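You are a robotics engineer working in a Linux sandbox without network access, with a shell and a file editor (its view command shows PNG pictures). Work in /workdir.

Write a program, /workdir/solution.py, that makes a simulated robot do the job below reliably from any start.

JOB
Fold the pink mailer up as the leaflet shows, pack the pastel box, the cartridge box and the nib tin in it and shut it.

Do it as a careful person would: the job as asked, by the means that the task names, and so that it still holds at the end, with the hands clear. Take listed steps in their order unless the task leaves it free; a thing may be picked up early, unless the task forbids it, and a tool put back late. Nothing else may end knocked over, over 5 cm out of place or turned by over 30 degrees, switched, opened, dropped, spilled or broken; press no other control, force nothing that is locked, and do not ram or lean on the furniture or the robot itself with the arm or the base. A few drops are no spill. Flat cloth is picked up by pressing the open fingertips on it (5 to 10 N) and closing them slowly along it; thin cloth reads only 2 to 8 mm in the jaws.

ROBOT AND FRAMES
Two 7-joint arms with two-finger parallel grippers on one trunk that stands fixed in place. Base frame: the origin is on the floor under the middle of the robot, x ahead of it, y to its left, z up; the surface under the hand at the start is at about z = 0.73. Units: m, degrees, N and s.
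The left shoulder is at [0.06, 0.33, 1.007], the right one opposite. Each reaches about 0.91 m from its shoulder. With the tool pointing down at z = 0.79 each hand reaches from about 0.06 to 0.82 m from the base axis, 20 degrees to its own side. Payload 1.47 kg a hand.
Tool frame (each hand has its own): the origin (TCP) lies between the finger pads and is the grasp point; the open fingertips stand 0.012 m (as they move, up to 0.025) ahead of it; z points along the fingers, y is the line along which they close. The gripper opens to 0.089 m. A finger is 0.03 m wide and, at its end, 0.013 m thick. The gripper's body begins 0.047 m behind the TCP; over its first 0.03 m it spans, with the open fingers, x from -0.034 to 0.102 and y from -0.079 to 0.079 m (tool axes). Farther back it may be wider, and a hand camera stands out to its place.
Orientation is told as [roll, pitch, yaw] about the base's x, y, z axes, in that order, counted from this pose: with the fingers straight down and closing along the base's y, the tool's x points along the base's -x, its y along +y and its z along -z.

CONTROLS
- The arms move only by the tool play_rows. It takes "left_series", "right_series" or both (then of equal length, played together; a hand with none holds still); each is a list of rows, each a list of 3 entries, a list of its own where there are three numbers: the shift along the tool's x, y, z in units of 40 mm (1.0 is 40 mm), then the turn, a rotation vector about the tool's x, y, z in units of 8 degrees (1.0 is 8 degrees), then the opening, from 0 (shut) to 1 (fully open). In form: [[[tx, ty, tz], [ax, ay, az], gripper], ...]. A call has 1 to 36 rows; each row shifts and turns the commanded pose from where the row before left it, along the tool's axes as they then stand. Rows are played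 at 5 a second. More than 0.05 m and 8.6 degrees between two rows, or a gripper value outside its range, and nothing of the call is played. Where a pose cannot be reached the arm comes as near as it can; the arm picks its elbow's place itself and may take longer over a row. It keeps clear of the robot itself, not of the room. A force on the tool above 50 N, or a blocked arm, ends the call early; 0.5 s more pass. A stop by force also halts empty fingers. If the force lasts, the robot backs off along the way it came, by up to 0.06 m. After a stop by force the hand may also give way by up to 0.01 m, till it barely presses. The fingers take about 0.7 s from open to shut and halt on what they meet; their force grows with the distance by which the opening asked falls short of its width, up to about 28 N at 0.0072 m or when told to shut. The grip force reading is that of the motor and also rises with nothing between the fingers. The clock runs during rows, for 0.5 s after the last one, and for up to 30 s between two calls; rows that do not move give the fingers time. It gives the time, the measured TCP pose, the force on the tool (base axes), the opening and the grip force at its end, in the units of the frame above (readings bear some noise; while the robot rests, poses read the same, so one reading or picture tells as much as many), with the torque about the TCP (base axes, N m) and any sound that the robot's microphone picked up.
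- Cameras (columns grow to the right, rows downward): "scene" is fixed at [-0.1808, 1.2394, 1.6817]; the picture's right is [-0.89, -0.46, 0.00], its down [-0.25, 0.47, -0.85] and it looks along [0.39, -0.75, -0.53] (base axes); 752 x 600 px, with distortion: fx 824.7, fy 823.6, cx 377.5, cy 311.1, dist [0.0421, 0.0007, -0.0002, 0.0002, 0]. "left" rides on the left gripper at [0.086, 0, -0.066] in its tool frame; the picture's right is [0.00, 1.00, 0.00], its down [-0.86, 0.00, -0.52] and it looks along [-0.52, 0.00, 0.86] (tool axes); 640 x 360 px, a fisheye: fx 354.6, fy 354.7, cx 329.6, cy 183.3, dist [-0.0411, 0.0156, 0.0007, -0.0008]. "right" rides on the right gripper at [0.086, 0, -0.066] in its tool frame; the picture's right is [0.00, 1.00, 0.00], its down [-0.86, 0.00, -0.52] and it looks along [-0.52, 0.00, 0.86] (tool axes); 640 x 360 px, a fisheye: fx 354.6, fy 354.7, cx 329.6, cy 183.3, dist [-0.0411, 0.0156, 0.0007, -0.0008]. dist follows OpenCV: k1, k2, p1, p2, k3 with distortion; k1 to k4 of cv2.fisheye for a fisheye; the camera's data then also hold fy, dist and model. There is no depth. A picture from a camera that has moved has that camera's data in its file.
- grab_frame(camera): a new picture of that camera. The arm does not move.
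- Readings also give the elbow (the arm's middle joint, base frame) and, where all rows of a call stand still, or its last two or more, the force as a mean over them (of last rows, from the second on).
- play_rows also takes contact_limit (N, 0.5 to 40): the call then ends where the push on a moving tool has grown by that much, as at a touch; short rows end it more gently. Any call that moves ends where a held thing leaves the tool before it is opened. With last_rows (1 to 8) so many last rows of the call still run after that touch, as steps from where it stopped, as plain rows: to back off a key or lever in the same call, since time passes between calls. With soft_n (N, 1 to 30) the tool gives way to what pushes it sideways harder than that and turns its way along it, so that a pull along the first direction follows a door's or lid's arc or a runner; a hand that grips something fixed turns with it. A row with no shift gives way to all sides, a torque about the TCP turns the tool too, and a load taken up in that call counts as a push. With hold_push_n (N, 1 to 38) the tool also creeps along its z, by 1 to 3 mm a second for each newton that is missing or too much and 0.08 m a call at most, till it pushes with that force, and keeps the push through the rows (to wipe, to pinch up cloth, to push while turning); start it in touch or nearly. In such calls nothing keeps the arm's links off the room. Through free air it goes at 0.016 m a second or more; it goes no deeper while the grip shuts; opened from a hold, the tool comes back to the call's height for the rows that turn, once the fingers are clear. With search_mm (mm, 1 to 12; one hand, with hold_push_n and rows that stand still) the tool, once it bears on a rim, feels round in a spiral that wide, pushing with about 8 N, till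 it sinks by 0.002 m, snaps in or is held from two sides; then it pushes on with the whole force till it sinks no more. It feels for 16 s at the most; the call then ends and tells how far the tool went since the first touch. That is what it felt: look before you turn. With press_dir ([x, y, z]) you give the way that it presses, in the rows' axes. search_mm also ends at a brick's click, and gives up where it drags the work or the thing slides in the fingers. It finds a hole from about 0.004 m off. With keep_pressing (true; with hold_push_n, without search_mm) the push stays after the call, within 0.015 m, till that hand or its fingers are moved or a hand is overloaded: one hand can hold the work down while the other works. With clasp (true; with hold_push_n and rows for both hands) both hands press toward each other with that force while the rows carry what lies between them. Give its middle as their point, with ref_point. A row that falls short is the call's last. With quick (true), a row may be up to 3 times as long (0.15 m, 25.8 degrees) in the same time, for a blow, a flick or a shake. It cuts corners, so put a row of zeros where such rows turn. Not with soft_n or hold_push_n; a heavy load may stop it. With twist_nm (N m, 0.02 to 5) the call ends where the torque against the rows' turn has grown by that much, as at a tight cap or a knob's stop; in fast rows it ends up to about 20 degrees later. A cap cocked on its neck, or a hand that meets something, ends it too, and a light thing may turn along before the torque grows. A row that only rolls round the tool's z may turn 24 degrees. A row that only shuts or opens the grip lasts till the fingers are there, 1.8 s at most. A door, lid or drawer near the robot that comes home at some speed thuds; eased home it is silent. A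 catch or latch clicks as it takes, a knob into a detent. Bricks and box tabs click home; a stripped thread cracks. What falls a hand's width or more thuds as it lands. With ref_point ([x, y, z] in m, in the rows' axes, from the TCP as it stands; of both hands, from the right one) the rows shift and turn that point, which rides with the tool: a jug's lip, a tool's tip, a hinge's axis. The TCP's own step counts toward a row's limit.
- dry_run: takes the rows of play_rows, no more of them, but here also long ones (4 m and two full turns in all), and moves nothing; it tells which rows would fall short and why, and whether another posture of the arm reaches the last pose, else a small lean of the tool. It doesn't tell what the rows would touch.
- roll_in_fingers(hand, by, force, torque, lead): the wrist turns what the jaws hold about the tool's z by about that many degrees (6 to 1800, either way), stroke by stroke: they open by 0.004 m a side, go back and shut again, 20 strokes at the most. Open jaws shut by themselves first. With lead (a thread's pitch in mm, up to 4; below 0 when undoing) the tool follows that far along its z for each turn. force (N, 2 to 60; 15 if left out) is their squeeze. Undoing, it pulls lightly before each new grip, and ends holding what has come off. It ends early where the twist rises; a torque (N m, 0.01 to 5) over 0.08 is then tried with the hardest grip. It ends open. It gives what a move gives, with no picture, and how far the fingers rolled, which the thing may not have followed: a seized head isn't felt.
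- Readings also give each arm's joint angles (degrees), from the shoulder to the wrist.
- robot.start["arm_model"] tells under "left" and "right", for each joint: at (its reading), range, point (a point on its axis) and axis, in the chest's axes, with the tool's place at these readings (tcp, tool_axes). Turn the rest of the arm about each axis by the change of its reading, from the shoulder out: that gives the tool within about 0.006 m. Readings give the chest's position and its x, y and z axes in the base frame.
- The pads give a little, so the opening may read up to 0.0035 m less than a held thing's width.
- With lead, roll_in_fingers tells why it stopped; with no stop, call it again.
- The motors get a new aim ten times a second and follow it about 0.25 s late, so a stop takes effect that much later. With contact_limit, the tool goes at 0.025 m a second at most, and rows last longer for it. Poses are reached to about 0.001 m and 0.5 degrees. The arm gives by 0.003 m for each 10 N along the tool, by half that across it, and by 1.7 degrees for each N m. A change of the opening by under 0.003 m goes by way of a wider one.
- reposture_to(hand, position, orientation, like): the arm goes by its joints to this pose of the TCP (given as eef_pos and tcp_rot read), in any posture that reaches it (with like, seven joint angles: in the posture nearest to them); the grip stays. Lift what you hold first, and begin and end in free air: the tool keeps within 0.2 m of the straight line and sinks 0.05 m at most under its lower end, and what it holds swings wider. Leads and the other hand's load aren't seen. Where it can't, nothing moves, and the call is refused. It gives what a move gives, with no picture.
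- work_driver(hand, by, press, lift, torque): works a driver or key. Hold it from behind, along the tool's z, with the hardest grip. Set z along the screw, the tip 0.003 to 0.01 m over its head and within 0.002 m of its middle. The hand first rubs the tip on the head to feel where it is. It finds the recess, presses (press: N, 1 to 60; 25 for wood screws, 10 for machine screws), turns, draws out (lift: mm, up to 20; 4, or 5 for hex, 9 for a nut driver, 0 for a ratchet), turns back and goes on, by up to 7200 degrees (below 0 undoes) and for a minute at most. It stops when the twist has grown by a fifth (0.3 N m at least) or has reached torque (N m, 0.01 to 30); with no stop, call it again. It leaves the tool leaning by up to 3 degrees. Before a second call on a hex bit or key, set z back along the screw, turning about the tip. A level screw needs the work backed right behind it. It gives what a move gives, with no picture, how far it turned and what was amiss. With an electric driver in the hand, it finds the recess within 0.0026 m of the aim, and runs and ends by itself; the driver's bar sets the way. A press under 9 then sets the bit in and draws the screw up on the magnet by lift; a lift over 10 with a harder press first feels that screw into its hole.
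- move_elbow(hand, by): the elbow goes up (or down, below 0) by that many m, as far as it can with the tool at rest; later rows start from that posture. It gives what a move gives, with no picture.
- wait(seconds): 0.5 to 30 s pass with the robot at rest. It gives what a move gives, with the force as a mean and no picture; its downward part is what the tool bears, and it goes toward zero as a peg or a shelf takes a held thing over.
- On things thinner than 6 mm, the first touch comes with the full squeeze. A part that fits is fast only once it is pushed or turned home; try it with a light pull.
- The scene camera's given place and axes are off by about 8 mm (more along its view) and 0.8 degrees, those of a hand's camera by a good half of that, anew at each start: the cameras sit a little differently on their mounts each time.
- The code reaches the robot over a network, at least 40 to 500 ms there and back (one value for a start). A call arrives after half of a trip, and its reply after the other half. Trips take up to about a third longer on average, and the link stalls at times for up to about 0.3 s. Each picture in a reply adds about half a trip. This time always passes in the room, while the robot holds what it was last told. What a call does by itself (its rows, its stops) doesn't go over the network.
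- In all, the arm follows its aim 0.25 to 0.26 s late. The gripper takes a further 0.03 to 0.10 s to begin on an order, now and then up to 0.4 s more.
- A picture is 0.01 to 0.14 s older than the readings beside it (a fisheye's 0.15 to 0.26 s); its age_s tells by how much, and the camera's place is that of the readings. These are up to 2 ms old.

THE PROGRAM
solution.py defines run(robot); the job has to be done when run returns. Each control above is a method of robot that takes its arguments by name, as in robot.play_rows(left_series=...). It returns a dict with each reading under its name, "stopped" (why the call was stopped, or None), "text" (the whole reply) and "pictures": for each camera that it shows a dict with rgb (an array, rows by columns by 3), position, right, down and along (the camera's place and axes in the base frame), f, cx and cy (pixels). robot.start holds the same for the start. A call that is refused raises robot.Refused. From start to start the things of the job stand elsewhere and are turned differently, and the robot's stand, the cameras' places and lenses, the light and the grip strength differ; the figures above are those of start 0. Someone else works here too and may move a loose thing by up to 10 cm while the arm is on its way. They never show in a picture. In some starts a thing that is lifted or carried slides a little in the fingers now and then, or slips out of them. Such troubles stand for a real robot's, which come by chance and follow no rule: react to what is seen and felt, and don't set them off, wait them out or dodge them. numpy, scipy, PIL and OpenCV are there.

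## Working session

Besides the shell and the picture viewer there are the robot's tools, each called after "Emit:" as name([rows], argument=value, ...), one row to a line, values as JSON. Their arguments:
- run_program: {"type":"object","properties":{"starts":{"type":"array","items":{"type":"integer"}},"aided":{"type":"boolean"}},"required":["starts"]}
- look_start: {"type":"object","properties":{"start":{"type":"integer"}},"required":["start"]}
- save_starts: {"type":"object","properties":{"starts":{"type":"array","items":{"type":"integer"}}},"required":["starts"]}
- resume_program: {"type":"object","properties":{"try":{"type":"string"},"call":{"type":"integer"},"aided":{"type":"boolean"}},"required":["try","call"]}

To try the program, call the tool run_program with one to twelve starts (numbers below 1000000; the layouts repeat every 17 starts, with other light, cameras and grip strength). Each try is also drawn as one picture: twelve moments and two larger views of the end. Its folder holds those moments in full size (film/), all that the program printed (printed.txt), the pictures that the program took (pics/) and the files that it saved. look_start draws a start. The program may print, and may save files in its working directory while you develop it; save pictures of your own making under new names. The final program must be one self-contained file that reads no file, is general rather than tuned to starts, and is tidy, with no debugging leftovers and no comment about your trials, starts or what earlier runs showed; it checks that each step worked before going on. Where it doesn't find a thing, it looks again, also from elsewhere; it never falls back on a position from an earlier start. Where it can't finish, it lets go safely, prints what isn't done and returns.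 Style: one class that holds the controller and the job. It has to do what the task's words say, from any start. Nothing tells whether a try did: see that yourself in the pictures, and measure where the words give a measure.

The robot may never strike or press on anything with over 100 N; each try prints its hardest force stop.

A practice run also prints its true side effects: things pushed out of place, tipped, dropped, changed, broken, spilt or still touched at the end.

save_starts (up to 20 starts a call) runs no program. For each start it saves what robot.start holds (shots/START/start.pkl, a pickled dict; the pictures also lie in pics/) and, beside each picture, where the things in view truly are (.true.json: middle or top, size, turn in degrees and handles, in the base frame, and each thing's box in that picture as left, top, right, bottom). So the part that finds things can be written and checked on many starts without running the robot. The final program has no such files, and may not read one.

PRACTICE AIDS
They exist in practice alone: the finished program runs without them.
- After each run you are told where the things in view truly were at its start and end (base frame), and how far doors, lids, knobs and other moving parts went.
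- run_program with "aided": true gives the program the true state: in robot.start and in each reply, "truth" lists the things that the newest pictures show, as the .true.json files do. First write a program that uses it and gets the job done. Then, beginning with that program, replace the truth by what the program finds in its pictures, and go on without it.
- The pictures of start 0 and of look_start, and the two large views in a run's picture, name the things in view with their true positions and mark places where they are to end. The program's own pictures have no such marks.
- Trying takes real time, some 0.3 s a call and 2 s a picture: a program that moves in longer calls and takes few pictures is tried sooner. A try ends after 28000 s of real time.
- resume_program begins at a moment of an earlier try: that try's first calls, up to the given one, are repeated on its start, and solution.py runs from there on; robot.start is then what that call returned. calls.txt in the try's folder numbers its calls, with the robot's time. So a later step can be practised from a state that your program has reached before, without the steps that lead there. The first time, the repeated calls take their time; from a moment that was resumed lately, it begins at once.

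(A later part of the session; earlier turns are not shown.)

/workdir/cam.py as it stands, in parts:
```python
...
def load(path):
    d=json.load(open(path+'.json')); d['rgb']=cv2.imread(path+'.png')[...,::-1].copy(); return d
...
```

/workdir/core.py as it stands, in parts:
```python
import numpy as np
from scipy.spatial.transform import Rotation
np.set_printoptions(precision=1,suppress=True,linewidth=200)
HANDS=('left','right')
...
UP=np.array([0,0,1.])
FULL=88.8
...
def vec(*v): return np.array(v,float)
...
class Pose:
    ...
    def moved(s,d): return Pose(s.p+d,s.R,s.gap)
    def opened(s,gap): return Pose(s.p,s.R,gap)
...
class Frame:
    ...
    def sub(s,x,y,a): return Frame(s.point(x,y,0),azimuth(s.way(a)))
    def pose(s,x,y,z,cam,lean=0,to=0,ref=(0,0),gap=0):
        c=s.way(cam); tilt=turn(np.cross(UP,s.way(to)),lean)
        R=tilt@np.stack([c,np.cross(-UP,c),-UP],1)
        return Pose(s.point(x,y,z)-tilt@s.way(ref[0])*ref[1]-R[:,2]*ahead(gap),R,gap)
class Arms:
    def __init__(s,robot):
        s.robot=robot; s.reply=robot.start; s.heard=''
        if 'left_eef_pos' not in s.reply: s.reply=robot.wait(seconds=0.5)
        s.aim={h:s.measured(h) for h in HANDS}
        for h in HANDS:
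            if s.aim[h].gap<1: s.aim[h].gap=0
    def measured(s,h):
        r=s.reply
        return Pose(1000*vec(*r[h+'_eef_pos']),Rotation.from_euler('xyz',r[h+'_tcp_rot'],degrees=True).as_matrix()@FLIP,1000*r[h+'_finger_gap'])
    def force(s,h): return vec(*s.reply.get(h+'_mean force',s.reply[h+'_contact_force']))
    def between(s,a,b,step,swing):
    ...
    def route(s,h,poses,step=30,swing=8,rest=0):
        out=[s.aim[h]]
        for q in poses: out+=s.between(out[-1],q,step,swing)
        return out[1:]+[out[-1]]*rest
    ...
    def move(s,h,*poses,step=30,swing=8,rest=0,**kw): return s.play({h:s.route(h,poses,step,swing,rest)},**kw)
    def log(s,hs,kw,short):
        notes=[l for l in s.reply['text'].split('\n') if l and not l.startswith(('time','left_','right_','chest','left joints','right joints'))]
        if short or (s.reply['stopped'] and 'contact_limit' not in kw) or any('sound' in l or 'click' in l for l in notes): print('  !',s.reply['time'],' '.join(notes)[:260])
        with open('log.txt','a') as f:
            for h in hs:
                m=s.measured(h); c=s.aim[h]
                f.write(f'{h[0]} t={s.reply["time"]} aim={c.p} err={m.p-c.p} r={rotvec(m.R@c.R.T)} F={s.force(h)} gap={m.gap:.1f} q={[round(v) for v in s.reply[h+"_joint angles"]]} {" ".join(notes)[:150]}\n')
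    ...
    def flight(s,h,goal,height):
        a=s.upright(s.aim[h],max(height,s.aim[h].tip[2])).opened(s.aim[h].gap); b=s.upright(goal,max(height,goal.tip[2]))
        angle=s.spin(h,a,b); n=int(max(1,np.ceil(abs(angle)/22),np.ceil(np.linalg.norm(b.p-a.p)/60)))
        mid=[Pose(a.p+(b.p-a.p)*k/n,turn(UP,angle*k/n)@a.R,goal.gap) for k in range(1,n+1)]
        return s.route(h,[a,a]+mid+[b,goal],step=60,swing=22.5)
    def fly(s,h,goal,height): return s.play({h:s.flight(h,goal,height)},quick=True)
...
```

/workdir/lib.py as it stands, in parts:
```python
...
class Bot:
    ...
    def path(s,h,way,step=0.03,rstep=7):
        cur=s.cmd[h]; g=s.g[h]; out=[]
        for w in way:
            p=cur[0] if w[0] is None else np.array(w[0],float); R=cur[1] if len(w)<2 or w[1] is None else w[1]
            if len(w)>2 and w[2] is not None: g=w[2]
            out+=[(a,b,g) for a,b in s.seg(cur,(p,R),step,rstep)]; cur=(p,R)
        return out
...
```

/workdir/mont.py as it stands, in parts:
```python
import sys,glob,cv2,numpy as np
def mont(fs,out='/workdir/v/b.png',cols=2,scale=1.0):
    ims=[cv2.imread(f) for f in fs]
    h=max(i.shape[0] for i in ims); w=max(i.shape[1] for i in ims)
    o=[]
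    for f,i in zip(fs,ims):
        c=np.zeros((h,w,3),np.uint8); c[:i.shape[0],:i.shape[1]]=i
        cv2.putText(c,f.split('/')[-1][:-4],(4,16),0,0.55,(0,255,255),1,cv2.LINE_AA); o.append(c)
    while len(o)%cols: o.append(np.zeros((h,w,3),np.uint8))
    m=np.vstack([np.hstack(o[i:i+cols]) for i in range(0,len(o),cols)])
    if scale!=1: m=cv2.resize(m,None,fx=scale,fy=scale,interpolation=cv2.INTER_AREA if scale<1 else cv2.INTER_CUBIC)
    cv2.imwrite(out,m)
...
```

Emit:
run_program(starts=[0], aided=true)

```text
start 0: the program ran to its end; ended at 43 s after 19 calls; force stops 0; side effects: none; picture: runs/039_start0/film.png
truly, at the start (base frame, m): pink mailer middle [0.336, -0.126, 0.731], turned -103.0 degrees; pastel box middle [0.499, 0.161, 0.739], turned -111.0 degrees; pink mailer inside top [0.34, -0.126, 0.733], turned -103.0 degrees; cartridge box middle [0.599, 0.105, 0.738], turned -114.0 degrees; nib tin middle [0.302, 0.188, 0.738], turned -58.0 degrees; pink mailer tuck flap middle [0.553, -0.175, 0.731], turned to -0.0 degrees (shut 90.0, open 0.0); pink mailer lid middle [0.484, -0.159, 0.731], turned to -0.0 degrees (shut 90.0, open 0.0); pink mailer right lid wing middle [0.463, -0.254, 0.731], turned to 0.0 degrees (shut 90.0, open 0.0); pink mailer left lid wing middle [0.506, -0.065, 0.731], turned to 0.0 degrees (shut 90.0, open 0.0); pink mailer back wall middle [0.411, -0.143, 0.731], turned to -0.0 degrees (shut 90.0, open 0.0); mailer leaflet middle [0.752, -0.064, 0.863], turned -92.0 degrees; pink mailer right back ear middle [0.386, -0.246, 0.731], turned to 0.0 degrees (shut 90.0, open 0.0); pink mailer left back ear middle [0.433, -0.039, 0.731], turned to 0.0 degrees (shut 90.0, open 0.0); teal art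 marker cap middle [0.42, 0.289, 0.74], turned 82.0 degrees; yellow art marker cap middle [0.328, 0.286, 0.74], turned 102.0 degrees; pink mailer right outer wall middle [0.31, -0.239, 0.731], turned to -0.0 degrees (shut 90.0, open 0.0)
truly, at the end (base frame, m): pink mailer middle [0.306, -0.088, 0.732], turned -87.0 degrees; pastel box middle [0.499, 0.161, 0.739], turned -111.0 degrees; pink mailer inside top [0.31, -0.088, 0.733], turned -87.0 degrees; cartridge box middle [0.599, 0.105, 0.738], turned -114.0 degrees; nib tin middle [0.302, 0.188, 0.738], turned -58.0 degrees; teal art marker cap middle [0.42, 0.289, 0.74], turned 82.0 degrees; album spacer middle [0.414, -0.445, 0.747], turned -90.0 degrees; orange art marker cap middle [0.436, 0.341, 0.74], turned 89.0 degrees; album spacer middle [0.37, -0.445, 0.747], turned -90.0 degrees; yellow art marker cap middle [0.328, 0.286, 0.74], turned 102.0 degrees; pink mailer right inner wall middle [0.314, -0.265, 0.732], turned to -0.0 degrees (shut 90.0, open 0.0); album spacer middle [0.326, -0.445, 0.747], turned -90.0 degrees; purple art marker cap middle [0.43, 0.392, 0.74], turned 98.0 degrees; spacer rest middle [0.348, -0.445, 0.738], turned 0.0 degrees; blue art marker cap middle [0.307, 0.336, 0.74], turned 102.0 degrees; pink mailer right wall top middle [0.312, -0.235, 0.732], turned to -0.0 degrees (shut 90.0, open 0.0)
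truly, parts that move: pink mailer tuck flap turns from 90 (shut) to 0 (open) degrees: -0 at the start, -0 to -0 on the way, 0 at the end; pink mailer lid turns from 90 (shut) to 0 (open) degrees: -0 at the start, -0 to -0 on the way, 0 at the end; pink mailer right lid wing turns from 90 (shut) to 0 (open) degrees: 0 at the start, 0 to 0.1 on the way, 0.1 at the end; pink mailer left lid wing turns from 90 (shut) to 0 (open) degrees: 0 at the start, 0 to 0 on the way, 0 at the end; pink mailer back wall turns from 90 (shut) to 0 (open) degrees: -0 at the start, -0 to -0 on the way, 0 at the end; pink mailer right back ear turns from 90 (shut) to 0 (open) degrees: 0 at the start, 0 to 0 on the way, 0 at the end; pink mailer left back ear turns from 90 (shut) to 0 (open) degrees: 0 at the start, 0 to 0 on the way, 0 at the end; pink mailer right outer wall turns from 90 (shut) to 0 (open) degrees: -0 at the start, -0 to -0 on the way, 0 at the end
   at [ 336.3 -125.9] -102.8 tilt 0 t=0 
[ 84.  201.   -0.8  -0.6  -0.8  -0.6   0. ] 51.0 predict [309.4 -94.3] -88.3574326510813 17.19790932589886 59.69483956211224
   down tip [ 519.5 -264.     0. ] err [0.3 1.2 3.1] gap 0.4/23 F [-2.2  0.3  6.9]
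   end tip [ 512.8 -172.8   -0.2] err [ 0.1 -0.3  2.9] gap 0.4/23 F [ 0.1 -2.4  6.6]
   at [305. -89.] -87.0 tilt 0 t=23 
[141.   61.   -0.7  -0.7  -1.   -0.    0. ] 6.0 predict [304.6 -83.2] -86.77971575028468 16.168821596182813 17.654603578296758
   z 2 tip [ 0.3 -0.6  2.6] err [ 0.3 -0.6  0.7] gap 0.4/22 F [ 2.7 -1.6  4.6]
   z -1 tip [ 0.3 -0.6  2.5] err [ 0.3 -0.5  3.6] gap 0.4/22 F [ 2.1 -3.1  9.5]
   z -4 tip [ 0.2 -0.6  2.3] err [ 0.2 -0.5  6.4] gap 0.4/22 F [ 5.7 -6.9 21.4]
   z -7 tip [ 0.2 -0.5  2.2] err [ 0.2 -0.4  9.3] gap 0.4/22 F [  5.4 -10.2  27.7]
   z -10 tip [ 0.1 -0.3  2.1] err [ 0.1 -0.3 12.2] gap 0.4/22 F [  9.9 -10.6  35.6]
   idle tip [ 0.1 -0.3  2.1] err [ 0.1 -0.3 12.2] gap 0.4/22 F [  9.9 -10.7  37.5]
   idle tip [-0.1 -0.1  2.1] err [-0.1 -0.1 12.2] gap 0.4/22 F [  9.5 -10.6  36.4]
   up tip [-2.4 -1.1 29.9] err [-2.4 -1.1 -0. ] gap 0.4/23 F [-0.3 -0.6  0.6]
   at [306. -88.] -87.0 tilt 0 t=43
```

```bash
cd /workdir; python - <<'E'
import re
t=open('core.py').read()
t=t.replace("""            if s.aim[h].gap<1: s.aim[h].gap=0
""","""            if s.aim[h].gap<1: s.aim[h].gap=0
        f=s.key()
        if os.path.exists(f): s.aim={h:Pose(*v) for h,v in pickle.load(open(f,'rb')).items()}; print('aims restored')
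    def key(s): return '/workdir/aims/%s_%s.pkl'%(s.reply['time'],'_'.join('%d'%round(v*100) for h in HANDS for v in s.reply[h+'_eef_pos']))
""")
t=t.replace("import numpy as np\n","import numpy as np,os,pickle\n",1)
t=t.replace("""    def log(s,hs,kw,short):
""","""    def log(s,hs,kw,short):
        pickle.dump({h:(q.p,q.R,q.gap) for h,q in s.aim.items()},open(s.key(),'wb'))
""")
open('core.py','w').write(t)
E
mkdir -p aims; chmod 777 aims; cat > solution.py <<'E'
import sys; sys.path.insert(0,'/workdir')
from push import *
def pinch_pose(F,L,d,th,sink,squeeze,h_in=1.5):
    A=vec(-d-6.8,2.6); E=vec(L*np.cos(np.radians(th)),1.3+L*np.sin(np.radians(th)))
    v=E-A; w=np.sqrt(v@v-h_in**2); phi=np.degrees(np.arctan2(v[1],v[0])-np.arctan2(h_in,w)); gap=w-6.8
    return F.pose(A[0],0,A[1]-sink,-90*F.side,phi,180,ref=(180,gap/2+6.8),gap=gap).opened(gap-squeeze)
def run(robot):
    s=Arms(robot); B=Frame(vec(0,0,730),0); h='right'
    s.home('left',B.pose(400,300,200,90,gap=FULL)); s.home(h,B.pose(380,-200,200,-90,gap=FULL))
    M=s.locate()
    F=M.sub(30,-49,-90); F.side=-1
    q=pinch_pose(F,60,24,0,0,0)
    s.fly(h,q.moved(25*UP),830); s.move(h,q.moved(-1*UP),step=8); s.sh(h,F,'touch')
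    s.move(h,pinch_pose(F,56,24,0,3,0),pinch_pose(F,55,24,0,6,4),step=2,rest=1); s.sh(h,F,'squeeze'); s.locate(h)
    for a,b in ((5,20),(25,40),(45,65)):
        s.move(h,*[pinch_pose(F,55,24,t,6,4) for t in range(a,b+1,5)]); s.sh(h,F,'th %d'%b); s.locate(h)
    q=s.aim[h]
    s.move(h,pinch_pose(F,55,24,65,0,0),pinch_pose(F,58,24,50,-1,0),pinch_pose(F,62,24,45,-3,0),step=5); s.sh(h,F,'off')
    s.move(h,s.aim[h].moved(-60*s.aim[h].R[:,2])); s.locate(h)
E
```

```text
(no output)
```

Emit:
resume_program(try="039_start0", call=19, aided=true)

```text
start 0: the program ran to its end; ended at 67 s after 16 calls; force stops 2, the hardest at 50 N; side effects: none; picture: runs/040_start0/film.png
truly, at the start (base frame, m): pink mailer middle [0.336, -0.126, 0.731], turned -103.0 degrees; pastel box middle [0.499, 0.161, 0.739], turned -111.0 degrees; pink mailer inside top [0.34, -0.126, 0.733], turned -103.0 degrees; cartridge box middle [0.599, 0.105, 0.738], turned -114.0 degrees; nib tin middle [0.302, 0.188, 0.738], turned -58.0 degrees; pink mailer tuck flap middle [0.553, -0.175, 0.731], turned to -0.0 degrees (shut 90.0, open 0.0); pink mailer lid middle [0.484, -0.159, 0.731], turned to -0.0 degrees (shut 90.0, open 0.0); pink mailer right lid wing middle [0.463, -0.254, 0.731], turned to 0.0 degrees (shut 90.0, open 0.0); pink mailer left lid wing middle [0.506, -0.065, 0.731], turned to 0.0 degrees (shut 90.0, open 0.0); pink mailer back wall middle [0.411, -0.143, 0.731], turned to -0.0 degrees (shut 90.0, open 0.0); mailer leaflet middle [0.752, -0.064, 0.863], turned -92.0 degrees; pink mailer right back ear middle [0.386, -0.246, 0.731], turned to 0.0 degrees (shut 90.0, open 0.0); pink mailer left back ear middle [0.433, -0.039, 0.731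], turned to 0.0 degrees (shut 90.0, open 0.0); teal art marker cap middle [0.42, 0.289, 0.74], turned 82.0 degrees; yellow art marker cap middle [0.328, 0.286, 0.74], turned 102.0 degrees; pink mailer right outer wall middle [0.31, -0.239, 0.731], turned to -0.0 degrees (shut 90.0, open 0.0)
truly, at the end (base frame, m): pink mailer middle [0.309, -0.088, 0.731], turned -87.0 degrees; pastel box middle [0.499, 0.161, 0.739], turned -111.0 degrees; pink mailer inside top [0.313, -0.087, 0.733], turned -87.0 degrees; cartridge box middle [0.599, 0.105, 0.738], turned -114.0 degrees; nib tin middle [0.302, 0.188, 0.738], turned -58.0 degrees; pink mailer front wall middle [0.233, -0.091, 0.732], turned to 0.0 degrees (shut 90.0, open 0.0); pink mailer right outer wall middle [0.315, -0.204, 0.732], turned to 0.3 degrees (shut 90.0, open 0.0); pink mailer right front ear middle [0.239, -0.197, 0.732], turned to 0.1 degrees (shut 90.0, open 0.0); pink mailer back wall middle [0.386, -0.084, 0.732], turned to 0.0 degrees (shut 90.0, open 0.0); pink mailer right wall top middle [0.316, -0.234, 0.732], turned to -0.0 degrees (shut 90.0, open 0.0); pink mailer right back ear middle [0.389, -0.19, 0.732], turned to 0.0 degrees (shut 90.0, open 0.0); pink mailer left front ear middle [0.23, 0.015, 0.732], turned to 0.1 degrees (shut 90.0, open 0.0); pink mailer right inner wall middle [0.317, -0.264, 0.732], turned to -0.0 degrees (shut 90.0, open 0.0); pink mailer left outer wall middle [0.304, 0.028, 0.732], turned to 0.0 degrees (shut 90.0, open 0.0); pink mailer left back ear middle [0.38, 0.022, 0.732], turned to 0.0 degrees (shut 90.0, open 0.0); pink mailer lid middle [0.461, -0.081, 0.732], turned to -0.0 degrees (shut 90.0, open 0.0)
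truly, parts that move: pink mailer tuck flap turns from 90 (shut) to 0 (open) degrees: -0 at the start, -0 to 0.1 on the way, 0.1 at the end; pink mailer lid turns from 90 (shut) to 0 (open) degrees: -0 at the start, -0 to -0 on the way, -0 at the end; pink mailer right lid wing turns from 90 (shut) to 0 (open) degrees: 0 at the start, 0 to 0.1 on the way, 0.1 at the end; pink mailer left lid wing turns from 90 (shut) to 0 (open) degrees: 0 at the start, 0 to 0 on the way, 0 at the end; pink mailer back wall turns from 90 (shut) to 0 (open) degrees: -0 at the start, -0 to -0 on the way, 0 at the end; pink mailer right back ear turns from 90 (shut) to 0 (open) degrees: 0 at the start, 0 to 0 on the way, 0 at the end; pink mailer left back ear turns from 90 (shut) to 0 (open) degrees: 0 at the start, 0 to 0 on the way, 0 at the end; pink mailer right outer wall turns from 90 (shut) to 0 (open) degrees: -0 at the start, -0 to 0.8 on the way, 0.3 at the end
   at [306.9 -88.2] -87.3 tilt 0 t=48 
   touch tip [17.9  0.2  1.5] err [-0.1  0.2  1.4] gap 84.0/1 F [ 0.4 -0.5  2. ]
   squeeze tip [14.9 -0.2  0.2] err [-0.3 -0.2  5.4] gap 78.2/12 F [ 4.7  3.  16.6]
   at [307.8 -87.9] -87.6 tilt 0 t=56 
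  ! 57.7 stops so far: 2, the hardest at 50 N stopped in row 4 (right hand): the force on the tool passed its limit at 50 N (the readings are from after the stop); the commanded pose is now the measured one
   th 20 tip [12.9 -0.5  9.5] err [0. 0. 0.] gap 87.9/0 F [ 0.1 -0.6 -0.4]
   at [312.8 -86.2] -87.7 tilt 0 t=58 
   th 40 tip [ 8.  -0.9 14.7] err [-1.4 -0.9  1.3] gap 70.5/1 F [-1.8  0.2  4. ]
   at [307.8 -87. ] -87.7 tilt 0 t=61 
   th 65 tip [-0.5 -0.  22.3] err [-0.3  0.   0.2] gap 62.8/0 F [-0.2 -0.5  2.2]
   at [307.8 -87.4] -87.7 tilt 0 t=63 
   off tip [ 9.3  0.9 26.7] err [-0.6  1.  -1.1] gap 79.0/0 F [-0.3 -0.4 -1.1]
   at [309.3 -87.7] -87.4 tilt 0 t=67
```

```bash
cd /workdir; cut -c1-200 runs/040_start0/log.txt | sed -n 3,9p; cut -c1-60 runs/040_start0/calls.txt | sed -n 19,30p; grep -n "stop" -i runs/040_start0/calls.txt | head
```

```text
r t=52.0 aim=[ 241.  -121.3  770.2] err=[ 1.6 -0.7  1.6] r=[-0.3  0.1 -0. ] F=[ 0.8 -0.4  0.4] gap=83.6 q=[30, -12, 22, 169, 8, 22, 132] stops so far: 1, the hardest at 50 N
r t=53.7 aim=[ 241.  -121.3  744.2] err=[ 0.1 -0.2  1.4] r=[-0.2 -0.  -0.1] F=[-0.4  0.5  2. ] gap=84.0 q=[26, -4, 24, 169, 0, 14, 138] stops so far: 1, the hardest at 50 N
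r t=55.5 aim=[ 243.4 -121.2  740.9] err=[0.3 0.2 5.4] r=[ 0.  -0.9 -0.2] F=[-4.6 -3.2 16.6] gap=78.2 q=[26, -4, 25, 169, -2, 12, 139] stops so far: 1, the hardest at 50 N
r t=57.7 aim=[ 247.4 -120.5  752. ] err=[0. 0. 0.] r=[0. 0. 0.] F=[-0.1  0.6 -0.4] gap=87.9 q=[26, -3, 22, 164, 12, 22, 125] stops so far: 2, the hardest at 50 N stopped in row 4 (right hand): the for
r t=60.6 aim=[ 257.5 -120.6  760.3] err=[1.3 1.  1.3] r=[ 0.  -0.2 -0. ] F=[ 1.8 -0.1  4. ] gap=70.5 q=[22, 6, 16, 149, 17, 46, 112] stops so far: 2, the hardest at 50 N
r t=63.0 aim=[ 272.9 -119.8  767.4] err=[0.3 0.  0.2] r=[-0.   0.2 -0. ] F=[0.2 0.5 2.2] gap=62.8 q=[18, 20, 14, 133, 16, 66, 108] stops so far: 2, the hardest at 50 N
r t=65.5 aim=[ 257.1 -120.6  771.7] err=[ 0.7 -0.9 -1.1] r=[ 0.1  0.2 -0. ] F=[ 0.3  0.4 -1.1] gap=79.0 q=[20, 8, 16, 145, 17, 53, 110] stops so far: 2, the hardest at 50 N
19 44.6 s grab_frame
20 46.0 s reposture_to
21 48.1 s reposture_to
22 48.4 s grab_frame
23 52.0 s play_rows
24 53.7 s play_rows
25 55.5 s play_rows
26 55.9 s grab_frame
27 57.7 s play_rows
28 58.0 s grab_frame
29 60.6 s play_rows
30 60.9 s grab_frame
```

View /workdir/runs/040_start0/film.png

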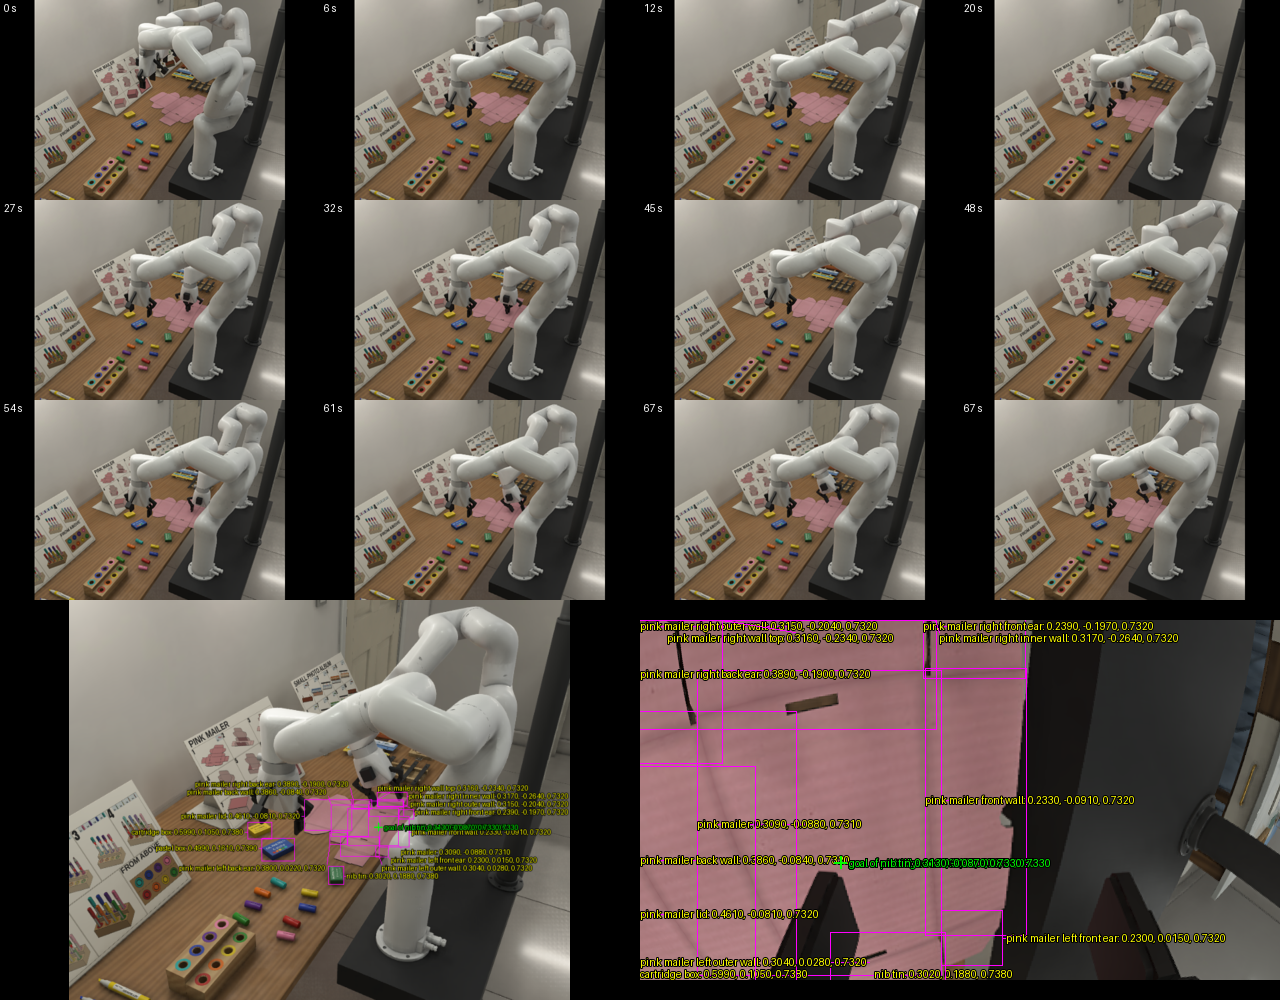

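```bash
cd /workdir; cat > solution.py <<'E'
import sys; sys.path.insert(0,'/workdir')
from push import *
def pinch_pose(F,L,d,th,sink,cmd=None,h_in=1.5):
    A=vec(-d-6.8,2.6); E=vec(L*np.cos(np.radians(th)),1.3+L*np.sin(np.radians(th)))
    v=E-A; w=np.sqrt(v@v-h_in**2); phi=np.degrees(np.arctan2(v[1],v[0])-np.arctan2(h_in,w)); gap=w-6.8
    return F.pose(A[0],0,A[1]-sink,-90*F.side,phi,180,ref=(180,gap/2+6.8),gap=gap).opened(cmd or gap)
def run(robot):
    s=Arms(robot); B=Frame(vec(0,0,730),0); h='left'
    s.home('right',B.pose(400,-380,200,-90,gap=FULL)); s.home(h,B.pose(350,0,200,90,gap=FULL))
    M=s.locate(h)
    F=M.sub(-30,-49,-90); F.side=1
    q=pinch_pose(F,60,24,0,0)
    s.fly(h,q.moved(25*UP),830); s.move(h,q.moved(-1*UP),step=8); s.sh(h,F,'touch')
    s.move(h,pinch_pose(F,55,24,0,3,75),pinch_pose(F,55,24,0,6,75),step=2,rest=1); s.sh(h,F,'squeeze')
    for t in (4,8,14,20,28,36):
        s.move(h,pinch_pose(F,55,24,t,6,75),swing=1.5); s.sh(h,F,'th %d'%t)
    s.locate(h)
    for t,g in ((45,71),(55,67),(65,63)):
        s.move(h,pinch_pose(F,55,24,t,6,g),swing=1.5); s.sh(h,F,'th %d'%t)
    s.locate(h)
    s.move(h,pinch_pose(F,55,24,65,0),pinch_pose(F,58,24,50,-1),pinch_pose(F,62,24,45,-3),step=5); s.sh(h,F,'off')
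    s.move(h,s.aim[h].moved(-60*s.aim[h].R[:,2])); s.locate(h)
E
```

```text
(no output)
```

Emit:
resume_program(try="039_start0", call=9, aided=true)

```text
start 0: the program ran to its end; ended at 59 s after 20 calls; force stops 1, the hardest at 50 N; side effects: none; picture: runs/041_start0/film.png
truly, at the start (base frame, m): pink mailer middle [0.336, -0.126, 0.731], turned -103.0 degrees; pastel box middle [0.499, 0.161, 0.739], turned -111.0 degrees; pink mailer inside top [0.34, -0.126, 0.733], turned -103.0 degrees; cartridge box middle [0.599, 0.105, 0.738], turned -114.0 degrees; nib tin middle [0.302, 0.188, 0.738], turned -58.0 degrees; pink mailer tuck flap middle [0.553, -0.175, 0.731], turned to -0.0 degrees (shut 90.0, open 0.0); pink mailer lid middle [0.484, -0.159, 0.731], turned to -0.0 degrees (shut 90.0, open 0.0); pink mailer right lid wing middle [0.463, -0.254, 0.731], turned to 0.0 degrees (shut 90.0, open 0.0); pink mailer left lid wing middle [0.506, -0.065, 0.731], turned to 0.0 degrees (shut 90.0, open 0.0); pink mailer back wall middle [0.411, -0.143, 0.731], turned to -0.0 degrees (shut 90.0, open 0.0); mailer leaflet middle [0.752, -0.064, 0.863], turned -92.0 degrees; pink mailer right back ear middle [0.386, -0.246, 0.731], turned to 0.0 degrees (shut 90.0, open 0.0); pink mailer left back ear middle [0.433, -0.039, 0.731], turned to 0.0 degrees (shut 90.0, open 0.0); teal art marker cap middle [0.42, 0.289, 0.74], turned 82.0 degrees; yellow art marker cap middle [0.328, 0.286, 0.74], turned 102.0 degrees; pink mailer right outer wall middle [0.31, -0.239, 0.731], turned to -0.0 degrees (shut 90.0, open 0.0)
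truly, at the end (base frame, m): pink mailer middle [0.306, -0.089, 0.731], turned -87.0 degrees; pastel box middle [0.499, 0.161, 0.739], turned -111.0 degrees; pink mailer inside top [0.31, -0.089, 0.733], turned -87.0 degrees; cartridge box middle [0.599, 0.105, 0.738], turned -114.0 degrees; nib tin middle [0.302, 0.188, 0.738], turned -58.0 degrees; pink mailer front wall middle [0.23, -0.093, 0.732], turned to 0.0 degrees (shut 90.0, open 0.0); pink mailer left outer wall middle [0.301, 0.027, 0.732], turned to 0.0 degrees (shut 90.0, open 0.0); pink mailer left front ear middle [0.226, 0.013, 0.732], turned to 0.0 degrees (shut 90.0, open 0.0); pink mailer back wall middle [0.383, -0.086, 0.732], turned to 0.0 degrees (shut 90.0, open 0.0); pink mailer left wall top middle [0.3, 0.058, 0.732], turned to 0.0 degrees (shut 90.0, open 0.0); pink mailer left back ear middle [0.376, 0.02, 0.732], turned to 0.0 degrees (shut 90.0, open 0.0); pink mailer left inner wall middle [0.298, 0.088, 0.732], turned to 0.0 degrees (shut 90.0, open 0.0); pink mailer right front ear middle [0.236, -0.199, 0.732], turned to 0.0 degrees (shut 90.0, open 0.0); pink mailer right outer wall middle [0.312, -0.205, 0.732], turned to 0.0 degrees (shut 90.0, open 0.0); pink mailer right back ear middle [0.386, -0.192, 0.732], turned to 0.0 degrees (shut 90.0, open 0.0); pink mailer lid middle [0.458, -0.082, 0.732], turned to -0.0 degrees (shut 90.0, open 0.0)
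truly, parts that move: pink mailer tuck flap turns from 90 (shut) to 0 (open) degrees: -0 at the start, -0 to 0.1 on the way, 0.1 at the end; pink mailer lid turns from 90 (shut) to 0 (open) degrees: -0 at the start, -0 to -0 on the way, -0 at the end; pink mailer right lid wing turns from 90 (shut) to 0 (open) degrees: 0 at the start, 0 to 0.1 on the way, 0.1 at the end; pink mailer left lid wing turns from 90 (shut) to 0 (open) degrees: 0 at the start, 0 to 0 on the way, 0 at the end; pink mailer back wall turns from 90 (shut) to 0 (open) degrees: -0 at the start, -0 to -0 on the way, 0 at the end; pink mailer right back ear turns from 90 (shut) to 0 (open) degrees: 0 at the start, 0 to 0 on the way, 0 at the end; pink mailer left back ear turns from 90 (shut) to 0 (open) degrees: 0 at the start, 0 to 0 on the way, 0 at the end; pink mailer right outer wall turns from 90 (shut) to 0 (open) degrees: -0 at the start, -0 to 0.1 on the way, 0 at the end
   at [307.1 -88. ] -87.3 tilt 0 t=31 
   touch tip [19.6  0.2  1.4] err [1.6 0.2 1.3] gap 84.0/0 F [1.  0.3 1.8]
   squeeze tip [15.7  1.   0.8] err [0.4 0.9 6.4] gap 77.1/5 F [ 2.4 -1.2  9.5]
   th 4 tip [15.2  1.3  2.2] err [-0.   1.3  5.5] gap 77.6/7 F [ 1.8 -2.7 11.1]
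   th 8 tip [14.7  1.4  3.5] err [-0.3  1.3  4.4] gap 78.1/9 F [ 4.4 -2.6 10.1]
   th 14 tip [14.3  1.3  6.4] err [-0.2  1.2  4.4] gap 77.2/6 F [ 0.7 -1.4  9.5]
  ! 43.9 stops so far: 1, the hardest at 50 N stopped in row 3 (left hand): the held thing left the tool; the commanded pose is now the measured one
   th 20 tip [11.6  1.8  7.9] err [0. 0. 0.] gap 75.3/0 F [0.1 0.2 0.9]
   th 28 tip [ 9.3  0.7 11.5] err [-2.9  0.7  2.4] gap 76.3/3 F [-3.6 -0.   7.2]
   th 36 tip [ 9.7 -0.4 12.6] err [-0.4 -0.5 -0.4] gap 76.0/1 F [-1.5  1.   3.9]
   at [305.  -88.5] -87.3 tilt 0 t=48 
   th 45 tip [ 8.2 -0.5 15.8] err [ 0.7 -0.6 -0.3] gap 71.6/0 F [ 0.5 -0.4  2.3]
   th 55 tip [ 4.4  0.1 19. ] err [ 0.5  0.  -0.3] gap 67.3/0 F [-0.3  0.7  1.6]
   th 65 tip [-0.5 -0.8 21.6] err [-0.1 -0.8 -0.7] gap 64.2/0 F [0.3 0.2 3.1]
   at [304.  -88.6] -87.3 tilt 0 t=54 
   off tip [ 9.8 -1.  26.5] err [-0.2 -1.  -1.3] gap 78.9/0 F [-1.   0.2  0.3]
   at [306. -89.] -87.3 tilt 0 t=58
```

```bash
cd /workdir; cut -c1-230 runs/041_start0/log.txt | sed -n 1,3p; cut -c1-230 runs/040_start0/log.txt | sed -n 1,2p; paste <(cut -c1-40 runs/039_start0/calls.txt | head -12) <(cut -c1-40 runs/041_start0/calls.txt | head -12)
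```

```text
r t=29.4 aim=[ 400.  -380.   942.2] err=[0.4 0.4 0.2] r=[-0.1  0.1  0.1] F=[-0.1 -0.8 -0.3] gap=0.1 q=[-8, -23, 0, 144, 0, 59, 82] stops so far: 1, the hardest at 50 N
l t=31.4 aim=[350.    0.  942.2] err=[-0.9 -0.3 -0.3] r=[ 0.1 -0.  -0.2] F=[ 0.2  0.1 -0.1] gap=88.7 q=[42, -4, 6, 126, 0, 58, 138] stops so far: 1, the hardest at 50 N
l t=34.5 aim=[238.3 -61.3 770.2] err=[-1.5 -1.3  3.8] r=[-0.1  0.1 -0. ] F=[-0.4  0.  -0.6] gap=84.0 q=[57, 13, 9, 138, -7, 29, 165] stops so far: 1, the hardest at 50 N
l t=46.0 aim=[400.  300.  942.2] err=[-0.2  0.   0.2] r=[-0.1  0.2 -0.2] F=[-0.1  0.2 -0.7] gap=88.7 q=[4, -23, 1, 144, 1, 60, 94] stops so far: 1, the hardest at 50 N
r t=48.1 aim=[ 380.  -200.   942.2] err=[ 0.2 -0.6 -0.4] r=[ 0.1 -0.1  0.1] F=[-0.9 -0.9  0.9] gap=89.0 q=[20, -23, 2, 144, 1, 59, 111] stops so far: 1, the hardest at 50 N
1 0.2 s grab_frame	1 0.2 s grab_frame
2 6.3 s reposture_to	2 6.3 s reposture_to
3 11.7 s reposture_to	3 11.5 s reposture_to
4 14.2 s play_rows	4 13.8 s play_rows
5 15.9 s play_rows	5 15.8 s play_rows
6 20.2 s play_rows	6 20.1 s play_rows
7 22.7 s play_rows	7 22.4 s play_rows
8 23.1 s grab_frame	8 22.7 s grab_frame
9 26.1 s play_rows	9 26.5 s play_rows
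10 28.3 s play_rows	10 29.4 s reposture_to
11 29.5 s play_rows	11 31.4 s reposture_to
12 30.8 s play_rows	12 31.8 s grab_frame
```

```bash
cd /workdir; python - <<'E'
t=open('core.py').read()
t=t.replace("""        return s.route(h,[a,a]+mid+[b,goal],step=60,swing=22.5)""","""        near=[Pose(goal.p+(b.p-goal.p)*d/np.linalg.norm(b.p-goal.p),goal.R,goal.gap) for d in (70,40,20,7) if d<np.linalg.norm(b.p-goal.p)-5]
        return s.route(h,[a,a]+mid+[b]+near+[goal],step=50,swing=22.5)""")
open('core.py','w').write(t)
E
cat > solution.py <<'E'
import sys; sys.path.insert(0,'/workdir')
from push import *
def pinch_pose(F,L,d,th,sink,cmd=None,h_in=12):
    A=vec(-d-6.8,2.6); E=vec(L*np.cos(np.radians(th)),1.3+L*np.sin(np.radians(th)))
    v=E-A; w=np.sqrt(v@v-h_in**2); phi=np.degrees(np.arctan2(v[1],v[0])-np.arctan2(h_in,w)); gap=w-6.8
    return F.pose(A[0],0,A[1]-sink,-90*F.side,phi,180,ref=(180,gap/2+6.8),gap=gap).opened(cmd or gap)
def run(robot):
    s=Arms(robot); B=Frame(vec(0,0,730),0); h='left'
    s.home('right',B.pose(400,-380,200,-90,gap=FULL)); s.home(h,B.pose(350,0,200,90,gap=FULL))
    M=s.locate(h)
    F=M.sub(-30,-49,-90); F.side=1
    q=pinch_pose(F,62,24,0,0)
    s.fly(h,q.moved(20*UP),830); s.move(h,q.moved(0*UP),step=8); s.sh(h,F,'touch')
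    s.move(h,pinch_pose(F,55,24,0,3,74),pinch_pose(F,55,24,0,8,74),step=2.5,rest=1); s.sh(h,F,'squeeze')
    for t in (10,20,30):
        s.move(h,pinch_pose(F,55,24,t,8,74),swing=2); s.sh(h,F,'th %d'%t)
    s.locate(h)
    for t,g in ((42,70),(54,66),(65,62),(75,57),(85,52)):
        s.move(h,pinch_pose(F,55,24,t,8,g),swing=2); s.sh(h,F,'th %d'%t)
    s.locate(h)
    s.move(h,pinch_pose(F,55,24,85,0),pinch_pose(F,58,24,60,-1),pinch_pose(F,64,24,50,-3),step=5); s.sh(h,F,'off')
    s.move(h,s.aim[h].moved(-60*s.aim[h].R[:,2])); s.locate(h)
E
```

```text
(no output)
```

Emit:
resume_program(try="039_start0", call=8, aided=true)

```text
start 0: the program ran to its end; ended at 54 s after 19 calls; force stops 1, the hardest at 50 N; side effects: none; picture: runs/042_start0/film.png
truly, at the start (base frame, m): pink mailer middle [0.336, -0.126, 0.731], turned -103.0 degrees; pastel box middle [0.499, 0.161, 0.739], turned -111.0 degrees; pink mailer inside top [0.34, -0.126, 0.733], turned -103.0 degrees; cartridge box middle [0.599, 0.105, 0.738], turned -114.0 degrees; nib tin middle [0.302, 0.188, 0.738], turned -58.0 degrees; pink mailer tuck flap middle [0.553, -0.175, 0.731], turned to -0.0 degrees (shut 90.0, open 0.0); pink mailer lid middle [0.484, -0.159, 0.731], turned to -0.0 degrees (shut 90.0, open 0.0); pink mailer right lid wing middle [0.463, -0.254, 0.731], turned to 0.0 degrees (shut 90.0, open 0.0); pink mailer left lid wing middle [0.506, -0.065, 0.731], turned to 0.0 degrees (shut 90.0, open 0.0); pink mailer back wall middle [0.411, -0.143, 0.731], turned to -0.0 degrees (shut 90.0, open 0.0); mailer leaflet middle [0.752, -0.064, 0.863], turned -92.0 degrees; pink mailer right back ear middle [0.386, -0.246, 0.731], turned to 0.0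 degrees (shut 90.0, open 0.0); pink mailer left back ear middle [0.433, -0.039, 0.731], turned to 0.0 degrees (shut 90.0, open 0.0); teal art marker cap middle [0.42, 0.289, 0.74], turned 82.0 degrees; yellow art marker cap middle [0.328, 0.286, 0.74], turned 102.0 degrees; pink mailer right outer wall middle [0.31, -0.239, 0.731], turned to -0.0 degrees (shut 90.0, open 0.0)
truly, at the end (base frame, m): pink mailer middle [0.321, -0.087, 0.732], turned -88.0 degrees; pastel box middle [0.499, 0.161, 0.739], turned -111.0 degrees; pink mailer inside top [0.325, -0.087, 0.733], turned -88.0 degrees; cartridge box middle [0.599, 0.105, 0.738], turned -114.0 degrees; nib tin middle [0.302, 0.188, 0.738], turned -58.0 degrees; pink mailer front wall middle [0.246, -0.09, 0.737], turned to 11.4 degrees (shut 90.0, open 0.0); pink mailer left front ear middle [0.243, 0.016, 0.737], turned to 0.0 degrees (shut 90.0, open 0.0); pink mailer left outer wall middle [0.318, 0.029, 0.732], turned to 0.0 degrees (shut 90.0, open 0.0); pink mailer back wall middle [0.398, -0.085, 0.732], turned to 0.0 degrees (shut 90.0, open 0.0); pink mailer left wall top middle [0.317, 0.06, 0.732], turned to -0.0 degrees (shut 90.0, open 0.0); pink mailer left back ear middle [0.393, 0.021, 0.732], turned to 0.3 degrees (shut 90.0, open 0.0); pink mailer right front ear middle [0.25, -0.196, 0.737], turned to 0.0 degrees (shut 90.0, open 0.0); pink mailer left inner wall middle [0.316, 0.09, 0.732], turned to 0.0 degrees (shut 90.0, open 0.0); pink mailer right outer wall middle [0.325, -0.203, 0.732], turned to 0.1 degrees (shut 90.0, open 0.0); pink mailer right back ear middle [0.4, -0.191, 0.732], turned to 0.0 degrees (shut 90.0, open 0.0); pink mailer right wall top middle [0.326, -0.234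, 0.732], turned to -0.0 degrees (shut 90.0, open 0.0)
truly, parts that move: pink mailer tuck flap turns from 90 (shut) to 0 (open) degrees: -0 at the start, -0 to 0.1 on the way, 0.1 at the end; pink mailer lid turns from 90 (shut) to 0 (open) degrees: -0 at the start, -0 to -0 on the way, -0 at the end; pink mailer right lid wing turns from 90 (shut) to 0 (open) degrees: 0 at the start, 0 to 0.1 on the way, 0.1 at the end; pink mailer left lid wing turns from 90 (shut) to 0 (open) degrees: 0 at the start, 0 to 0 on the way, 0 at the end; pink mailer back wall turns from 90 (shut) to 0 (open) degrees: -0 at the start, -0 to 0.2 on the way, 0 at the end; pink mailer right back ear turns from 90 (shut) to 0 (open) degrees: 0 at the start, 0 to 0 on the way, 0 at the end; pink mailer left back ear turns from 90 (shut) to 0 (open) degrees: 0 at the start, 0 to 0.3 on the way, 0.3 at the end; pink mailer right outer wall turns from 90 (shut) to 0 (open) degrees: -0 at the start, -0 to 0.6 on the way, 0.1 at the end
   at [307.1 -88. ] -87.3 tilt 0 t=27 
   touch tip [18.5  1.4 -3. ] err [0.4 1.4 1.7] gap 84.7/0 F [ 0.5  0.1 -0.4]
   squeeze tip [14.6  2.6 -4.7] err [0.3 2.5 8.1] gap 77.1/9 F [ 1.2 -4.2 15. ]
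   th 10 tip [15.1  2.3 -0.4] err [0.6 2.2 7.6] gap 75.8/9 F [ 3.1 -2.8 11.5]
   th 20 tip [14.   2.9  3.8] err [0.  2.8 6.5] gap 75.8/8 F [ 3.  -1.3 10.3]
   th 30 tip [12.5  2.6  7.5] err [0.  2.4 5.2] gap 75.2/7 F [2.2 0.9 9.2]
   at [309.2 -89. ] -87.2 tilt 0 t=40 fw=25
   th 42 tip [11.   2.2 12. ] err [1.1 2.  4.3] gap 72.4/6 F [1.9 1.9 8.6]
  ! 43.9 stops so far: 1, the hardest at 50 N stopped in row 4 (left hand): the held thing left the tool; the commanded pose is now the measured one
   th 54 tip [ 8.9  1.2 12. ] err [0. 0. 0.] gap 70.0/0 F [ 0.2 -0.7  1.6]
   th 65 tip [ 1.5 -0.4 15.4] err [-1.1 -0.5  0.1] gap 63.1/0 F [0.3 1.2 2.8]
   th 75 tip [-2.5 -0.7 17.2] err [-0.9 -0.8 -0.3] gap 58.1/0 F [-0.6 -0.1  3.2]
   th 85 tip [-6.3 -0.2 19.3] err [-0.5 -0.3  0.3] gap 52.2/0 F [-0.2 -0.9  2.7]
   at [317.9 -87.7] -87.9 tilt 0 t=49 fw=11
   off tip [10.3 -0.7 24.4] err [-0.5 -0.8 -1.2] gap 79.0/0 F [-0.6 -0.3 -1.1]
   at [321.  -87.2] -88.1 tilt 0 t=54 fw=11
```

```bash
cd /workdir; cat > solution.py <<'E'
def run(robot):
    print(robot.start['text'][-400:])
E
cut -c1-230 runs/042_start0/log.txt | sed -n 1,1p; cut -c1-200 runs/039_start0/log.txt | sed -n 1,7p; grep -c "50 N" runs/039_start0/log.txt
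```

```text
r t=24.7 aim=[ 400.  -380.   942.2] err=[-0.3 -1.2 -0.6] r=[ 0.3 -0.2 -0.1] F=[-0.5 -0.5  0.2] gap=0.1 q=[-8, -23, -1, 144, 0, 59, 82] stops so far: 1, the hardest at 50 N
l t=6.3 aim=[400.  300.  942.2] err=[-0.1  0.3  0. ] r=[-0.1  0.2 -0.1] F=[ 0.   0.1 -0.7] gap=88.7 q=[4, -23, 1, 144, 0, 60, 94] 
r t=11.7 aim=[ 400.  -330.   942.2] err=[-0.3  0.3 -0.4] r=[ 0.  0. -0.] F=[-0.3 -0.3  0.1] gap=89.0 q=[-1, -24, 1, 144, 1, 59, 90] 
r t=14.2 aim=[ 519.2 -265.2  779.4] err=[-1.3  1.9 -2.3] r=[-0.1  0.2 -0.2] F=[0.2 0.1 0. ] gap=0.4 q=[2, 18, 6, 130, -3, 33, 101] 
r t=15.9 aim=[ 519.2 -265.2  751.4] err=[0.3 1.2 3.1] r=[ 0.   0.1 -0.1] F=[-2.2  0.3  6.9] gap=0.4 q=[3, 21, 5, 130, -4, 29, 101] 
r t=20.2 aim=[ 512.7 -172.5  751.4] err=[ 0.1 -0.3  2.9] r=[-0.1  0.  -0.1] F=[ 0.1 -2.4  6.6] gap=0.4 q=[13, 23, 6, 126, -5, 31, 113] 
r t=22.7 aim=[ 512.7 -172.5  951.4] err=[ 1.9  0.2 -1.2] r=[ 0.   0.  -0.1] F=[-0.4 -0.5 -0.2] gap=0.4 q=[12, 3, 7, 116, 0, 61, 110] 
r t=26.1 aim=[305.  -89.  774.4] err=[-3.   0.5 -3.5] r=[-0.1  0.1  0.1] F=[-0.5  0.7  0. ] gap=0.4 q=[22, 1, 23, 155, -1, 24, 132] 
0
```

Emit:
resume_program(try="039_start0", call=5)

```text
start 0: the program ran to its end; ended at 16 s after 0 calls; force stops 1, the hardest at 50 N; side effects: none; picture: runs/043_start0/film.png
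truly, at the start (base frame, m): pink mailer middle [0.336, -0.126, 0.731], turned -103.0 degrees; pastel box middle [0.499, 0.161, 0.739], turned -111.0 degrees; pink mailer inside top [0.34, -0.126, 0.733], turned -103.0 degrees; cartridge box middle [0.599, 0.105, 0.738], turned -114.0 degrees; nib tin middle [0.302, 0.188, 0.738], turned -58.0 degrees; pink mailer tuck flap middle [0.553, -0.175, 0.731], turned to -0.0 degrees (shut 90.0, open 0.0); pink mailer lid middle [0.484, -0.159, 0.731], turned to -0.0 degrees (shut 90.0, open 0.0); pink mailer right lid wing middle [0.463, -0.254, 0.731], turned to 0.0 degrees (shut 90.0, open 0.0); pink mailer left lid wing middle [0.506, -0.065, 0.731], turned to 0.0 degrees (shut 90.0, open 0.0); pink mailer back wall middle [0.411, -0.143, 0.731], turned to -0.0 degrees (shut 90.0, open 0.0); mailer leaflet middle [0.752, -0.064, 0.863], turned -92.0 degrees; pink mailer right back ear middle [0.386, -0.246, 0.731], turned to 0.0 degrees (shut 90.0, open 0.0); pink mailer left back ear middle [0.433, -0.039, 0.731], turned to 0.0 degrees (shut 90.0, open 0.0); teal art marker cap middle [0.42, 0.289, 0.74], turned 82.0 degrees; yellow art marker cap middle [0.328, 0.286, 0.74], turned 102.0 degrees; pink mailer right outer wall middle [0.31, -0.239, 0.731], turned to -0.0 degrees (shut 90.0, open 0.0)
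truly, at the end (base frame, m): pink mailer middle [0.336, -0.126, 0.731], turned -103.0 degrees; pastel box middle [0.499, 0.161, 0.739], turned -111.0 degrees; pink mailer inside top [0.34, -0.126, 0.733], turned -103.0 degrees; cartridge box middle [0.599, 0.105, 0.738], turned -114.0 degrees; nib tin middle [0.302, 0.188, 0.738], turned -58.0 degrees; pink mailer right lid wing middle [0.463, -0.254, 0.731], turned to 0.0 degrees (shut 90.0, open 0.0); pink mailer tuck flap middle [0.553, -0.175, 0.731], turned to -0.0 degrees (shut 90.0, open 0.0); pink mailer lid middle [0.484, -0.159, 0.731], turned to -0.0 degrees (shut 90.0, open 0.0); pink mailer right back ear middle [0.386, -0.246, 0.731], turned to 0.0 degrees (shut 90.0, open 0.0); pink mailer back wall middle [0.411, -0.143, 0.731], turned to -0.0 degrees (shut 90.0, open 0.0); pink mailer left lid wing middle [0.506, -0.065, 0.731], turned to 0.0 degrees (shut 90.0, open 0.0); teal art marker cap middle [0.42, 0.289, 0.74], turned 82.0 degrees; album spacer middle [0.414, -0.445, 0.747], turned -90.0 degrees; orange art marker cap middle [0.436, 0.341, 0.74], turned 89.0 degrees; pink mailer right outer wall middle [0.31, -0.239, 0.731], turned to -0.0 degrees (shut 90.0, open 0.0); yellow art marker cap middle [0.328, 0.286, 0.74], turned 102.0 degrees
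truly, parts that move: pink mailer tuck flap turns from 90 (shut) to 0 (open) degrees: -0 at the start, -0 to -0 on the way, -0 at the end; pink mailer lid turns from 90 (shut) to 0 (open) degrees: -0 at the start, -0 to -0 on the way, -0 at the end; pink mailer right lid wing turns from 90 (shut) to 0 (open) degrees: 0 at the start, 0 to 0 on the way, 0 at the end; pink mailer left lid wing turns from 90 (shut) to 0 (open) degrees: 0 at the start, 0 to 0 on the way, 0 at the end; pink mailer back wall turns from 90 (shut) to 0 (open) degrees: -0 at the start, -0 to -0 on the way, -0 at the end; pink mailer right back ear turns from 90 (shut) to 0 (open) degrees: 0 at the start, 0 to 0 on the way, 0 at the end; pink mailer left back ear turns from 90 (shut) to 0 (open) degrees: 0 at the start, 0 to 0 on the way, 0 at the end; pink mailer right outer wall turns from 90 (shut) to 0 (open) degrees: -0 at the start, -0 to -0 on the way, -0 at the end
: [0.2155, -0.3168, 1.2601]
right joints allow a turn about the tool's z of: [120.0, -310.0]
chest position: [-0.0002, -0.0, 1.007]
chest axes: [[1.0, 0.0, 0.0001], [0.0, 1.0, 0.0], [-0.0001, 0.0, 1.0]]
stops so far: 1, the hardest at 50 N
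stopped in row 4 (right hand): the force on the tool passed its limit at 50 N (the readings are from after the stop); the commanded pose is now the measured one
```

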